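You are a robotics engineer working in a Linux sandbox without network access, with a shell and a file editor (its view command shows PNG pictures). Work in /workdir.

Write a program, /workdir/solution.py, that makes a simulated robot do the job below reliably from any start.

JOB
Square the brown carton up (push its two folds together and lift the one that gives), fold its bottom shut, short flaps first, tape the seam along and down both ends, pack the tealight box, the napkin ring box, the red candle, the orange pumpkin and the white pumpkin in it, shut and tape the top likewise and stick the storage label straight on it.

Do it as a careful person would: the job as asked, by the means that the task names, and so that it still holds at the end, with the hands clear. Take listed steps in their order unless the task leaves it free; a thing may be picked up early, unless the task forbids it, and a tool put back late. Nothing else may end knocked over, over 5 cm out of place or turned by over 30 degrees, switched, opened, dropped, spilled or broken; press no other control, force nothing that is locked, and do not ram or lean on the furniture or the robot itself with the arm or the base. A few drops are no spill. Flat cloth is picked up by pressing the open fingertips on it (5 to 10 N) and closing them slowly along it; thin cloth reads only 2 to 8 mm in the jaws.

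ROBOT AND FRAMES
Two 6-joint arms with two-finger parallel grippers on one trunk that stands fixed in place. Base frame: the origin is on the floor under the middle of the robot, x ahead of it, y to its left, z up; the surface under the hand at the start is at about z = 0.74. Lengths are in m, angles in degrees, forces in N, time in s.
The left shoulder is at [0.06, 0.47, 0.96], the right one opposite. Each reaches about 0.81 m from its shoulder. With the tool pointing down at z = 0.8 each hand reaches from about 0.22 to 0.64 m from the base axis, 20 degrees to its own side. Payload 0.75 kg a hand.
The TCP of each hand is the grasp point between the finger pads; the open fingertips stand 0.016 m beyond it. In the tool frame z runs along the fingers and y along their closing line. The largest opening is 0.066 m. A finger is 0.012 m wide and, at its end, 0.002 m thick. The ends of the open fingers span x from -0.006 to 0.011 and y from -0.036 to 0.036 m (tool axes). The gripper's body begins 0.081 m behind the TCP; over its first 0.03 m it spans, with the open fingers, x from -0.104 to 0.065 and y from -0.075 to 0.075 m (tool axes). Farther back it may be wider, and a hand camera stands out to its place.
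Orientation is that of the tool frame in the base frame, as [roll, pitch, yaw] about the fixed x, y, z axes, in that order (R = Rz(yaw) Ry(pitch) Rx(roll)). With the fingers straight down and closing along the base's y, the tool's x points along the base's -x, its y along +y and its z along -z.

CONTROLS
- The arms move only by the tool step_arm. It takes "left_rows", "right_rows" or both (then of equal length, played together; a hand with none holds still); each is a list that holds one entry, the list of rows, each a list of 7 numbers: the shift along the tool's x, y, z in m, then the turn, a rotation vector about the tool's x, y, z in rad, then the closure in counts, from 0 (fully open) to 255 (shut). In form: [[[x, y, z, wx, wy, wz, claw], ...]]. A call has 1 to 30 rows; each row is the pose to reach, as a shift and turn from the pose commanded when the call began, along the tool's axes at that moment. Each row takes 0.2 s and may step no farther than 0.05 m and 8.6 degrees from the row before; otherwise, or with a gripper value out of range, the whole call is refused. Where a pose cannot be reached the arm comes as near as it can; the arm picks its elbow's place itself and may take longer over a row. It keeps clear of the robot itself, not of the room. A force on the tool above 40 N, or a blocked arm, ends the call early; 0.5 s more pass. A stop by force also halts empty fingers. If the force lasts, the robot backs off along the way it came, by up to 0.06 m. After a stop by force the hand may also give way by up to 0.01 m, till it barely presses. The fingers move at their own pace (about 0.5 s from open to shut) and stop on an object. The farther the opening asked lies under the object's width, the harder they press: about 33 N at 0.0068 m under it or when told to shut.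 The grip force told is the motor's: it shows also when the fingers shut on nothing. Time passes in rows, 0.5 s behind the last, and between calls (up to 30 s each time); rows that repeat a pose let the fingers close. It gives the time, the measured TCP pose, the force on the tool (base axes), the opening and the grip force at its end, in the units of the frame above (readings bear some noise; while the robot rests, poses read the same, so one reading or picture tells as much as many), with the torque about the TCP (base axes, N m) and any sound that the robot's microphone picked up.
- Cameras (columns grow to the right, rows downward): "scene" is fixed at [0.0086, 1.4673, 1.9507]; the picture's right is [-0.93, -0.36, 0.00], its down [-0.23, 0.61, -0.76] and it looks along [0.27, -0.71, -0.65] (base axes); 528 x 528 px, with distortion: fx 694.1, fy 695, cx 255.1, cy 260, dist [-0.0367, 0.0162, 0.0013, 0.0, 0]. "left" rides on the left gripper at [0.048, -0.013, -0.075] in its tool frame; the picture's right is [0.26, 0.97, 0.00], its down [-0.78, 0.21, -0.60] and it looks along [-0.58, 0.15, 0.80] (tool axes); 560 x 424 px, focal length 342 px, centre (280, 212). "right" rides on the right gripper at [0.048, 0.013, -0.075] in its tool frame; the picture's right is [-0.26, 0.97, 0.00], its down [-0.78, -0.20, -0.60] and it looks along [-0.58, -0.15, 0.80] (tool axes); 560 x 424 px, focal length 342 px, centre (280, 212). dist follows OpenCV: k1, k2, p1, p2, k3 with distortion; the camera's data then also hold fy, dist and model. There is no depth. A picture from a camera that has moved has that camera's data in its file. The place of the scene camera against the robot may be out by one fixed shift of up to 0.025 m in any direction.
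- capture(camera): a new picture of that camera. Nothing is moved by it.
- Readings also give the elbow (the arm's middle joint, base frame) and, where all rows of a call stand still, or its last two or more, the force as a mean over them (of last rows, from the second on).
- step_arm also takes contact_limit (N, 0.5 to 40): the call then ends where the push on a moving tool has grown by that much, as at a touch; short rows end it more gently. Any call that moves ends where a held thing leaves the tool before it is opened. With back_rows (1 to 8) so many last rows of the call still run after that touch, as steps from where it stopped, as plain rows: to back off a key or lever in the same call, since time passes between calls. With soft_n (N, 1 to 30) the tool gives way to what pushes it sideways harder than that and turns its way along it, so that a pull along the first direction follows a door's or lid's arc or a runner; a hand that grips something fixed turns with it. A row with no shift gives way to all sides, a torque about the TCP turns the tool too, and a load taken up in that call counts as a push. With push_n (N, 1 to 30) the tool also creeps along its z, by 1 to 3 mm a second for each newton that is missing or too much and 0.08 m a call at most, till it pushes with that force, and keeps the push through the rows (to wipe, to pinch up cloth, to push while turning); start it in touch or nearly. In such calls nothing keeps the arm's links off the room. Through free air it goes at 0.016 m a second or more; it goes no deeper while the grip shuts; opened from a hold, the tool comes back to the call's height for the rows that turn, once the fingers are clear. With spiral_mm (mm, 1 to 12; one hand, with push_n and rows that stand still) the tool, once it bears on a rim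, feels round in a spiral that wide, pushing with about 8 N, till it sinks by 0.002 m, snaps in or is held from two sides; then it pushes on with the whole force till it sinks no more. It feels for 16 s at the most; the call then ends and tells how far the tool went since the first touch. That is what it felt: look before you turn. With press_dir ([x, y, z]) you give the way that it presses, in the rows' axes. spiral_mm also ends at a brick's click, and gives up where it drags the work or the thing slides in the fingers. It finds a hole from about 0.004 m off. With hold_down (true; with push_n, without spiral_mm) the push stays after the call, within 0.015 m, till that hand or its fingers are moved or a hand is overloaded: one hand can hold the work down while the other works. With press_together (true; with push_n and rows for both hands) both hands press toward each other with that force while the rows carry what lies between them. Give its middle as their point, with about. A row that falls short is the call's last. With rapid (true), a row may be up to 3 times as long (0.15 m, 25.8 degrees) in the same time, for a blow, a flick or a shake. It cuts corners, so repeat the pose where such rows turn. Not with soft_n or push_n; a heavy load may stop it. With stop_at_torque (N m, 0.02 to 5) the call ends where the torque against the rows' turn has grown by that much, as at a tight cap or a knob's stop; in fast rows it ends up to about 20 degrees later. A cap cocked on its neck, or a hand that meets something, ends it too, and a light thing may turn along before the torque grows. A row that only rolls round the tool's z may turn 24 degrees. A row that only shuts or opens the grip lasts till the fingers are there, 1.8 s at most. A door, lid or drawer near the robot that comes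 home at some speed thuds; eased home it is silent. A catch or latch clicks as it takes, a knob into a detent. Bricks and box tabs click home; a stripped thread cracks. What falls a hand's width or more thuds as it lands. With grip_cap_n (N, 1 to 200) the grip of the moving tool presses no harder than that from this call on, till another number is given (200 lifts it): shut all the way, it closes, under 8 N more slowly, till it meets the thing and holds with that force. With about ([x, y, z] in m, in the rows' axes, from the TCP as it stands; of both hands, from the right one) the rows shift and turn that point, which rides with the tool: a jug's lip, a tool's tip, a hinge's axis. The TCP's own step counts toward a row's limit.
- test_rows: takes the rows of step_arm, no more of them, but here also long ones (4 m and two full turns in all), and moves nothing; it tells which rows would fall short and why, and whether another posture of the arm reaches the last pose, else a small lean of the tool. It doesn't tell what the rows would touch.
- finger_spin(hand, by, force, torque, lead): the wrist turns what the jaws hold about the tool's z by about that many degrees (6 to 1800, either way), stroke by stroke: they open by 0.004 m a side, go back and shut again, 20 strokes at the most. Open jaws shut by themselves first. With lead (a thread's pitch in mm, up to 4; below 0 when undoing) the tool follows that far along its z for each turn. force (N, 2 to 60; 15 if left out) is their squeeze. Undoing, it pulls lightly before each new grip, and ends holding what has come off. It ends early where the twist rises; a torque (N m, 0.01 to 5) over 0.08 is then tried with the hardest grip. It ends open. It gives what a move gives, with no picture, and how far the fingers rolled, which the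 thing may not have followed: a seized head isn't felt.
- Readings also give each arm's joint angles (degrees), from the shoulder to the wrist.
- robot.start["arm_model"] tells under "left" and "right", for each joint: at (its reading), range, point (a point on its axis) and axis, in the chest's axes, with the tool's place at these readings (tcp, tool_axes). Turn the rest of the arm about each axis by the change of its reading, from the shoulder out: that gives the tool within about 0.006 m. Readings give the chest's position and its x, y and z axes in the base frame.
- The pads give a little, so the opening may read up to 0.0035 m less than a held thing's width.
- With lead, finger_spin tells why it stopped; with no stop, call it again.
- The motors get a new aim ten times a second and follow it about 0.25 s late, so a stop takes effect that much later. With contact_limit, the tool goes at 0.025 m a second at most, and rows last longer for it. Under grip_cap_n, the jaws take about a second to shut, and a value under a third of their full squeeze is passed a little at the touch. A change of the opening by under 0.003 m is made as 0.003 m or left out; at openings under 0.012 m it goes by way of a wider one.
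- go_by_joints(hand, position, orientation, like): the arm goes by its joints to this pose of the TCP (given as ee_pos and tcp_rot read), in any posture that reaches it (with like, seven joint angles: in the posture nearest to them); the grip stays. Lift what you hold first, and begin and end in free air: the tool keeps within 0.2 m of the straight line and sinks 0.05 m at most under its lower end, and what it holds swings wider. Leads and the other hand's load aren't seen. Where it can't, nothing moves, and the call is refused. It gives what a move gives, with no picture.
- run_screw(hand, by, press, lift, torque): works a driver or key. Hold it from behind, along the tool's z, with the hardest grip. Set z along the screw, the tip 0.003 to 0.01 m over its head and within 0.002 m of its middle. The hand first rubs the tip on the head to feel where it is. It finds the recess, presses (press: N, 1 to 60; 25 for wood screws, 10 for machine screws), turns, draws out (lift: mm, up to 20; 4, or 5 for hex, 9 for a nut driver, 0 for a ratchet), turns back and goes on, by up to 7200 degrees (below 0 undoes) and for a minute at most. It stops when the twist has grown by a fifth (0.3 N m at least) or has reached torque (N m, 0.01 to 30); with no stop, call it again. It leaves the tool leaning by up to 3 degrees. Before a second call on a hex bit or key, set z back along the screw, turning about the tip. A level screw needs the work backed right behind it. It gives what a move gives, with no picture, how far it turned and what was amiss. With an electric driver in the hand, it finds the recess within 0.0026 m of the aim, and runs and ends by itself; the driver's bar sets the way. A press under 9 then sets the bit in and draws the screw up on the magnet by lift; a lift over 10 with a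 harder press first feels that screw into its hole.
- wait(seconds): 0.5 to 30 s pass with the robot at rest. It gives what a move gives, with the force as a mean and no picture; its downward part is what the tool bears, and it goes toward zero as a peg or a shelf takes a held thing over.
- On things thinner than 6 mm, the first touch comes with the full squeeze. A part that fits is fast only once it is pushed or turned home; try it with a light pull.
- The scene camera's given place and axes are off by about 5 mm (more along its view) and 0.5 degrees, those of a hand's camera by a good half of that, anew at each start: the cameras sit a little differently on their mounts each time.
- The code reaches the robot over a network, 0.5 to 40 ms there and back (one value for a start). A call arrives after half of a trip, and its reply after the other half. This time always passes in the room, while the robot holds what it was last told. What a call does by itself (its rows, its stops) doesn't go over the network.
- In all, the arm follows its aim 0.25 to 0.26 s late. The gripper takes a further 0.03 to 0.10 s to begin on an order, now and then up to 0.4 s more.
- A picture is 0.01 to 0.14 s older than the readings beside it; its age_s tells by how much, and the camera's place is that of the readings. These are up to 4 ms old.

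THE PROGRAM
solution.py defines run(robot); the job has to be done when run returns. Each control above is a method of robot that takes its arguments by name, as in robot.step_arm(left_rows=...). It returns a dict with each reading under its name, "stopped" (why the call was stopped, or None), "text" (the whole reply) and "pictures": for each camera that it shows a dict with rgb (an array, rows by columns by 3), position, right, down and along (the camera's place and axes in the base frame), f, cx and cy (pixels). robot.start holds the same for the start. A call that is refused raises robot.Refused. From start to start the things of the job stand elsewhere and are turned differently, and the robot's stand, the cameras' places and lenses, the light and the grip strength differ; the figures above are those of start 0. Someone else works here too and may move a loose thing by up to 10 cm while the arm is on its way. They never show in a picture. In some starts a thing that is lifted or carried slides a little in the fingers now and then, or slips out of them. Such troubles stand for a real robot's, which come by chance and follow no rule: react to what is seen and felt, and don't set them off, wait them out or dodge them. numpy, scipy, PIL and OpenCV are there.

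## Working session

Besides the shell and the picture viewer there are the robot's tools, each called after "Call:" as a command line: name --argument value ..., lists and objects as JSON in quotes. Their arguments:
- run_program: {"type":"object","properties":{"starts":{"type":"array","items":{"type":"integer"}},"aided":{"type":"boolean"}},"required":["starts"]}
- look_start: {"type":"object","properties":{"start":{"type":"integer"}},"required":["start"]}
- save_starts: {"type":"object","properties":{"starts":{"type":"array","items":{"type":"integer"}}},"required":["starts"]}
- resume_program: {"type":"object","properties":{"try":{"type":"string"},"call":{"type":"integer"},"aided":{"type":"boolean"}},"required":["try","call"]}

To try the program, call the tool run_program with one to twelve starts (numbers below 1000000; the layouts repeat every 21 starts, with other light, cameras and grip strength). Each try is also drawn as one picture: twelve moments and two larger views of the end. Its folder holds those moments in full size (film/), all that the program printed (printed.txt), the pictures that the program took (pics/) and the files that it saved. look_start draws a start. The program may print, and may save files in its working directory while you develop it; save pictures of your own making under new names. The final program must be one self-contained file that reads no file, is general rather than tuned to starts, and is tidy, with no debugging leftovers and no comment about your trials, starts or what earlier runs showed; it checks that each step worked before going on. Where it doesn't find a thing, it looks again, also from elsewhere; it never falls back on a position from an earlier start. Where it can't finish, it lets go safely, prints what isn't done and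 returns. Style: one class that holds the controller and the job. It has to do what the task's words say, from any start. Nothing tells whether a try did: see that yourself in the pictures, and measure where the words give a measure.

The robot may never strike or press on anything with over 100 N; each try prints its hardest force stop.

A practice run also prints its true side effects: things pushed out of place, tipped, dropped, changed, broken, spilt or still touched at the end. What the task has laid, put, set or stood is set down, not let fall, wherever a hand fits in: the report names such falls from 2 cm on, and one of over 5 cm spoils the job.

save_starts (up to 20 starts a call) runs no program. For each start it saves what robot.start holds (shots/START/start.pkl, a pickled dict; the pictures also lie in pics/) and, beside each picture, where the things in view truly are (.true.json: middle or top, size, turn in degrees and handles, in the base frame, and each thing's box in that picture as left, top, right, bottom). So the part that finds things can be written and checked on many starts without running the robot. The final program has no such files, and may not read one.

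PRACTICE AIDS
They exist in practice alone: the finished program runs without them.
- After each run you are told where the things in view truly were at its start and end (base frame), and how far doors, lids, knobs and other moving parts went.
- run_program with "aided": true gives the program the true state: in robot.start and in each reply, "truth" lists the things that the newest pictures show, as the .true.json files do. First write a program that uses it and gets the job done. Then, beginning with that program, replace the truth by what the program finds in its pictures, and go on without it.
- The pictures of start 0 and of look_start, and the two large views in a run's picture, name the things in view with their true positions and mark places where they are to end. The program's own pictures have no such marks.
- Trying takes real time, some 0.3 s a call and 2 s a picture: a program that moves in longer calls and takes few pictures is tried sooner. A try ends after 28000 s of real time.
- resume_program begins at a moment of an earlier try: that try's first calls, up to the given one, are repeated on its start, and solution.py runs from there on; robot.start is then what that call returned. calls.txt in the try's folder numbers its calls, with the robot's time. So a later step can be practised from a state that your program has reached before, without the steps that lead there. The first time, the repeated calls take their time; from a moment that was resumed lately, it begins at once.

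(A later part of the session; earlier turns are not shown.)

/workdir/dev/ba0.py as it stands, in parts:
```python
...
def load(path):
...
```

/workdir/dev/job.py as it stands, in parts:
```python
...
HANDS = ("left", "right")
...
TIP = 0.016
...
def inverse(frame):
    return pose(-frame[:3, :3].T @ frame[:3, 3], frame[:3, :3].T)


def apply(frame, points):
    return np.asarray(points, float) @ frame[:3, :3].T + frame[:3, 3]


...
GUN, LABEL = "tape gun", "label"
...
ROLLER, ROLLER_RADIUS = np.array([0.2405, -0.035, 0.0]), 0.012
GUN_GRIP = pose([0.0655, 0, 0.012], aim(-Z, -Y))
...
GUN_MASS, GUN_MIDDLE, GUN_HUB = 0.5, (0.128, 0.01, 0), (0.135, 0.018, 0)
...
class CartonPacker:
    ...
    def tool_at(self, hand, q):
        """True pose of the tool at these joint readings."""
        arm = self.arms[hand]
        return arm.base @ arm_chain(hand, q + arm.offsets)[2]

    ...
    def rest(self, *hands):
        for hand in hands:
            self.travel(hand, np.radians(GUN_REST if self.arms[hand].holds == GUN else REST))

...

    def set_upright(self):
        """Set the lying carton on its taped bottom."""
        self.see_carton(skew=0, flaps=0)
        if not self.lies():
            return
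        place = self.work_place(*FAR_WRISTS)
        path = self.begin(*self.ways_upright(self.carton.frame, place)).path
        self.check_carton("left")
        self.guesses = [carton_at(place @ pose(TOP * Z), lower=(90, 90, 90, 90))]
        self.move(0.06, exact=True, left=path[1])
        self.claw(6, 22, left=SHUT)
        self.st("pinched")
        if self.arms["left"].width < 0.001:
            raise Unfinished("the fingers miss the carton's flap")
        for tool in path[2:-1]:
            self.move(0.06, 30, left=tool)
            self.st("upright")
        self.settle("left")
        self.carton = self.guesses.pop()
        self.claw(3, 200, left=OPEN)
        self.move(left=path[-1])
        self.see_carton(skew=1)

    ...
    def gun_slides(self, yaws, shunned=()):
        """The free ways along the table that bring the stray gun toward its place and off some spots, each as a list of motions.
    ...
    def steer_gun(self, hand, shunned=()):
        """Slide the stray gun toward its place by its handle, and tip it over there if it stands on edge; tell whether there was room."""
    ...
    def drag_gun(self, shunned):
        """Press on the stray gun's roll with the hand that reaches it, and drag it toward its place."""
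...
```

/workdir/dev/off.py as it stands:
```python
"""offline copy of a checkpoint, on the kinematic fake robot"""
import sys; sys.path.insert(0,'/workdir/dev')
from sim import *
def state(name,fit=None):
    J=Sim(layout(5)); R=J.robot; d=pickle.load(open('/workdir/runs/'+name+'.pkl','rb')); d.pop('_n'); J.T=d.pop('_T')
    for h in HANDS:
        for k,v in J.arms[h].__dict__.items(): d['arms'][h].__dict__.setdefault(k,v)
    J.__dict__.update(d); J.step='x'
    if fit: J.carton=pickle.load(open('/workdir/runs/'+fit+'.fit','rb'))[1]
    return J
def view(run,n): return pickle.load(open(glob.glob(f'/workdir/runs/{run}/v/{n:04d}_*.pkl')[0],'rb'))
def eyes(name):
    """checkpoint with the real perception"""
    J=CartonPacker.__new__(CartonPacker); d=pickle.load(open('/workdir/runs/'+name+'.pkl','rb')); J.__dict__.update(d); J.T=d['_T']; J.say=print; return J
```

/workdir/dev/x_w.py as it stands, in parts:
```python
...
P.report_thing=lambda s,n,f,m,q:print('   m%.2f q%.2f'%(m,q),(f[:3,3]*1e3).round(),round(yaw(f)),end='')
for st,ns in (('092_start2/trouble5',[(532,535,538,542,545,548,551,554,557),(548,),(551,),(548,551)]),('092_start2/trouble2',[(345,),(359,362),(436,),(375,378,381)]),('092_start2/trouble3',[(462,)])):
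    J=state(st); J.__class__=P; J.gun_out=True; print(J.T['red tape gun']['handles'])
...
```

```bash
cd /workdir/dev; cat > _m.py <<'EOF'
from off import *
for k in ('trouble2','trouble3','trouble4','seal','set_upright','trouble7','trouble9'):
    J=eyes('114_start74/'+k); g=J.things[GUN]; c=J.carton.frame
    print(k,'handle',g[:3,3].round(3),'hub',apply(g,GUN_HUB).round(3),'up',g[2,2].round(1),'carton',c[:2,3].round(3),'edge',round(J.table_edge,3))
print(J.gun_place[:3,3],GUN_HUB,ROLLER)
f=open('../runs/114_start74/log.pk','rb')
while 1:
    try: d=pickle.load(f)['right']
    except EOFError: break
    if 350<=d[0]<=354: print(d[0],np.degrees(d[3]).round(),J.tool_at('right',d[3])[:3,3].round(3),apply(J.tool_at('right',d[3])@inverse(GUN_GRIP),GUN_HUB).round(3),d[-1])
J=eyes('114_start78/trouble2')
f=open('../runs/114_start78/log.pk','rb')
while 1:
    try: d=pickle.load(f)
    except EOFError: break
    if 859<=d['left'][0]<=861: print(d['left'][0],[np.linalg.norm(np.subtract(*[apply(J.tool_at(h,d[h][k]),TIP*Z) for h in HANDS])).round(4) for k in (3,4)])
ims=[cv2.imread(f'../runs/114_start74/v/{n}_scene_trouble.jpg') for n in ('0356','0507','1182')]
cv2.imwrite('/tmp/v4.jpg',np.hstack(ims))
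EOF
python3 _m.py
```

```text
Traceback (most recent call last):
  File "/workdir/dev/_m.py", line 3, in <module>
    J=eyes('114_start74/'+k); g=J.things[GUN]; c=J.carton.frame
                                ~~~~~~~~^^^^^
KeyError: 'tape gun'
```

View /tmp/v4.jpg

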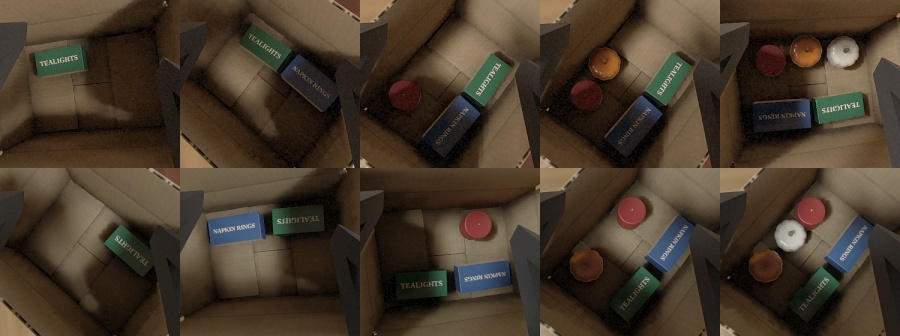

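```bash
cd /workdir/dev; sed -i "s/('trouble2','trouble3'/('trouble3'/; s#/tmp/v4.jpg#/tmp/v5.jpg#" _m.py; python3 _m.py
```

```text
trouble3 handle [ 0.67  -0.692  0.771] hub [ 0.71  -0.562  0.771] up 1.0 carton [ 0.382 -0.054] edge 0.269
trouble4 handle [ 0.67  -0.737  0.77 ] hub [ 0.719 -0.61   0.77 ] up 1.0 carton [ 0.382 -0.055] edge 0.269
seal handle [ 0.67  -0.737  0.77 ] hub [ 0.719 -0.61   0.77 ] up 1.0 carton [ 0.382 -0.055] edge 0.269
set_upright handle [ 0.67  -0.737  0.77 ] hub [ 0.719 -0.61   0.77 ] up 1.0 carton [ 0.38  -0.033] edge 0.269
trouble7 handle [ 0.616 -0.727  0.769] hub [ 0.666 -0.6    0.769] up 1.0 carton [ 0.381 -0.038] edge 0.269
trouble9 handle [ 0.661 -0.8    0.772] hub [ 0.717 -0.676  0.772] up 1.0 carton [ 0.381 -0.037] edge 0.269
[ 0.3295 -0.4239  0.7714] (0.135, 0.018, 0) [ 0.2405 -0.035   0.    ]
350 [  92.   52.   60.   92.  -53. -163.] [0.192 0.195 0.934] [0.246 0.148 0.948] 0.0218
351 [  26.   52.   24.   85. -102. -165.] [ 0.607 -0.419  1.174] [ 0.542 -0.445  1.155] 0.0218
352 [  26.   15.   65.   85. -102. -167.] [ 0.488 -0.474  1.294] [ 0.421 -0.501  1.282] 0.0218
353 [  8.  19.  82.  90. -34. -84.] [ 0.681 -0.492  1.135] [ 0.674 -0.508  1.065] 0.0
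354 [  8.  19.  82.  90. -34. -84.] [ 0.681 -0.492  1.135] [ 0.674 -0.508  1.065] 0.0
860 [np.float64(0.2629), np.float64(0.2642)]
861 [np.float64(0.2486), np.float64(0.2642)]
```

View /tmp/v5.jpg

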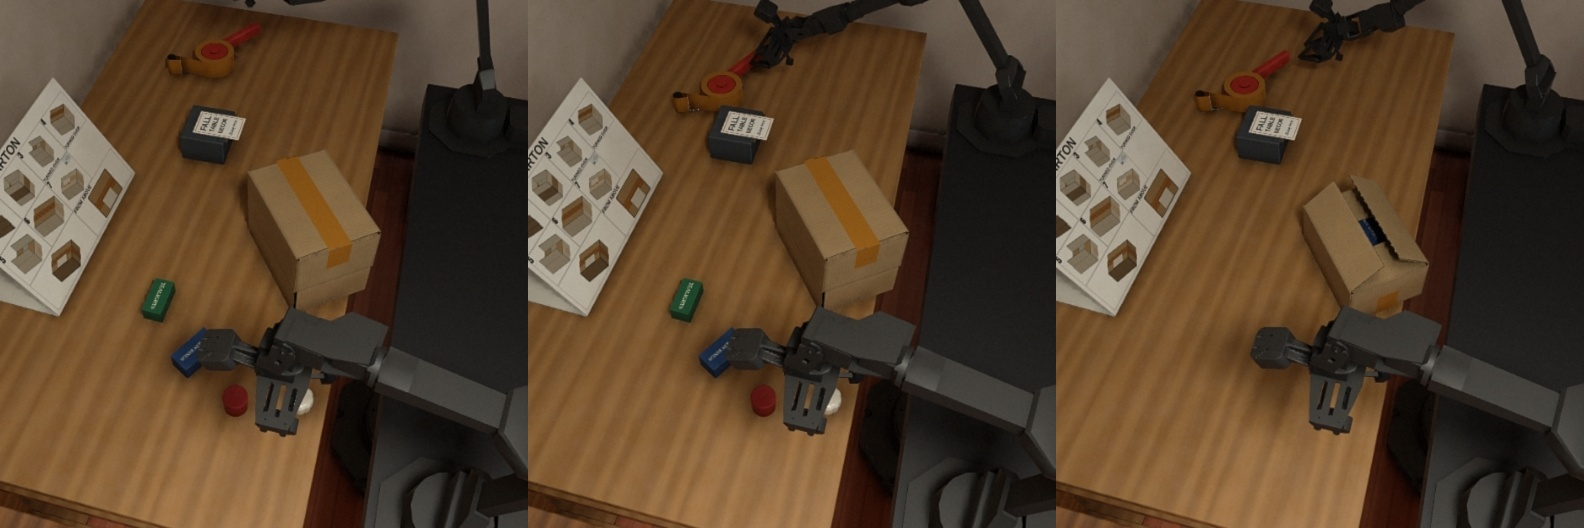

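```bash
cd /workdir/dev; cat x_t.py; cat > _m.py <<'EOF'
from off import *
J=state('114_start74/trouble3'); J.say=print; J.rest(*HANDS)
g=J.things[GUN]; hub=apply(g,GUN_HUB)
W=J.gun_slides([0],[hub]); print([tuple((apply(w[-1],hub)-hub)[:2].round(2).tolist()) for w in W[:12]])
B=J.best
def best(hand,f,options,*a,**k):
    r=B(hand,f,options,*a,**k); print('best',hand,f.__name__,len(options),r and ([i for i,o in enumerate(options) if o is r.option],r.room)); return r
J.best=best
print(J.steer_gun('right')); J.drag_gun([hub])
EOF
python3 _m.py 2>&1 | cut -c1-250; cd ../runs/114_start74; awk -F'[][ ]' '$2>735 && $2<850' log.txt | grep -aE "TROUBLE|see tea|plan|MARK|work place|gain" | cut -c1-110 | head -40
```

```text
from off import *
import time
rng=np.random.default_rng(int(sys.argv[1]))
P=np.vstack([p for _,p in SHAPES[GUN]]+[PLATE])
for s in sys.argv[2:]:
  for st in ('fold_long_flaps','fold_long_flaps2'):
    if not os.path.exists(f'/workdir/runs/101_start{s}/{st}.pkl'): continue
    for k in range(3):
        J=state(f'101_start{s}/{st}'); J.gun_place=J.things[GUN]; J.gun_out=True; t=time.time(); J.rest(*HANDS)
        while True:
            lie=rng.choice([0,1,1,2,3,4]); c=np.array([rng.uniform(.33,.6),rng.uniform(-.65,.05),TABLE]); f=pose(c,turn(Z,rng.uniform(0,360)))@pose([-.128,0,0])@GUN_LIES[lie]
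            if clearance(surface(thing_solids(GUN,f)),J.room(GUN,'table'))>0 and c[0]>J.table_edge+.03 and np.linalg.norm((c-J.carton.frame[:3,3])[:2])>.12: break
        J.things[GUN]=f; log=[]
        J.recognise=lambda *a: True; J.look=lambda h: None; J.locate=lambda h,n: CartonPacker.locate(J,h,n)
        J.come_to=lambda h,n,a: a(); J.fake_width=.022
        J.say=lambda *a: log.append('%.2f/%d'%a[1:3] if a[0]=='gun back' else f'{a[2]}{len(a[3])}:{a[4]}' if a[0]=='plan' else '')
        try: J.tidy_gun(); r='ok'
        except Unfinished as e: r=str(e)
        print(s,st[-1],lie,c[:2].round(2),'yaw %d'%np.degrees(np.arctan2(f[1,0],f[0,0])),*[l for l in log if l][:17],r,round(time.time()-t),flush=True)
[(-0.18, 0.0), (-0.09, 0.03), (-0.1, 0.0), (-0.17, -0.06), (-0.09, -0.03), (-0.08, -0.06), (0.05, 0.09), (-0.14, -0.12), (-0.05, -0.09), (0.08, 0.06), (-0.02, -0.1), (0.09, 0.03)]
best right pinch 0 None
best right pinch 240 ([2], np.float64(0.014674395136380691))
best right pinch 240 ([2], np.float64(0.014674395136380691))
plan right pinch [(-22, -1, 0)] 15
Traceback (most recent call last):
  File "/workdir/dev/_m.py", line 9, in <module>
    print(J.steer_gun('right')); J.drag_gun([hub])
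          ~~~~~~~~~~~^^^^^^^^^
  File "/workdir/dev/job.py", line 1965, in steer_gun
    plan = self.pinch_gun(hand, steer, ways) or self.pinch_gun(hand, steer, ways, (22, -22))
                                                ~~~~~~~~~~~~~~^^^^^^^^^^^^^^^^^^^^^^^^^^^^^^
  File "/workdir/dev/job.py", line 1953, in pinch_gun
    raise Unfinished("the fingers miss the tape gun's handle")
job.Unfinished: the fingers miss the tape gun's handle
[750 1292s] MARK set_upright
[750 1292s] work place 0.385 -0.03 29.0 0.0093 p
[750 1292s] gain packing 0.001
[754 1298s] see tealight box m0.82 q0.86 [ 3.  0. -3.] y0
[754 1298s] plan left shift [(20, 90, -22), array([0.6198, 0.1601, 0.7548]), 0.001, np.float64(53.445664246327
[756 1302s] see tealight box m0.00 q0.09 [-40. -33.  -3.] y2
[759 1306s] see tealight box m0.74 q0.85 [ 3.  1. -3.] y-0
[762 1309s] see tealight box m0.74 q0.79 [ 3.  1. -4.] y-0
[762 1309s] TROUBLE 5 pack_tealight the left hand has no reach for its shift @ pack:2408 shift_item:2364 take_
[764 1311s] MARK trouble5
[772 1331s] see tealight box m0.00 q0.09 [-277. -255.    7.] y-16
[772 1331s] see tealight box m0.00 q0.14 [-455. -219.    8.] y25
[775 1336s] see tealight box m0.81 q0.83 [ 3.  1. -4.] y-0
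[777 1340s] work place 0.385 -0.03 29.0 0.0093 p
[777 1340s] gain packing 0.001
[781 1347s] see tealight box m0.82 q0.83 [ 3.  1. -4.] y-0
[781 1347s] TROUBLE 6 pack_tealight the left hand has no reach for its shift @ pack:2408 shift_item:2364 take_
[783 1348s] MARK trouble6
[791 1364s] see tealight box m0.00 q0.11 [-446. -237.    8.] y-27
[791 1364s] see tealight box m0.00 q0.10 [-323. -135.    8.] y-13
[794 1368s] see tealight box m0.81 q0.87 [ 2.  1. -4.] y-0
[796 1373s] work place 0.385 -0.03 29.0 0.0093 p
[796 1373s] gain packing 0.001
[800 1380s] see tealight box m0.82 q0.75 [ 2.  2. -2.] y-1
[800 1380s] plan left shift [(40, 300, -26), array([0.691 , 0.2196, 0.7562]), 0.001, np.float64(35.60431066861
[805 1386s] see tealight box m0.00 q0.83 [ 3.  1. -2.] y-1
[817 1403s] see tealight box m0.81 q0.86 [ 2.  1. -1.] y-0
[817 1403s] plan left shift [(30, 90, 0), array([0.609 , 0.35  , 0.7573]), 0.048] 29
[821 1408s] see tealight box m0.00 q0.84 [ 1.  1. -1.] y-0
[835 1428s] see tealight box m0.81 q0.74 [ 2.  1. -4.] y1
[835 1428s] plan left take [0, 90] 32
[837 1430s] see tealight box m0.00 q0.88 [ 2.  2. -4.] y0
[842 1438s] plan left lower [0, -1, 0.048, -6] 6
```

```bash
cd /workdir; ls; ls src dev | head -100; cmp solution.py dev/final_113.py && echo same
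```

```text
__pycache__
dev
pics
runs
shots
solution.py
src
start0
dev:
__pycache__
_e.py
_m.py
ba0.py
ba1.py
build.py
cal
design_survey.py
dr.sh
dry.py
ed.py
final_113.py
geo.py
go.py
h.py
job.py
kin.py
layouts.py
lg.sh
lw.sh
mont.py
off.py
rd.py
s.sh
sim.py
sim_stubs.py
sum.sh
t_spot.py
tp.sh
tq.py
tr.py
tv.sh
ver.py
ver2.py
views.py
x_b.py
x_drag.py
x_e.py
x_long.py
x_pack.py
x_path.py
x_pry.py
x_q.py
x_s.py
x_stand.py
x_t.py
x_t1.py
x_t2.py
x_t3.py
x_t4.py
x_tape.py
x_turn.py
x_u.py
x_w.py
x_w2.py

src:
00_head.py
10_ctrl.py
15_plan.py
20_calib.py
30_see.py
35_things.py
40_carton.py
50_tape.py
60_pack.py
70_label.py
90_job.py
same
```

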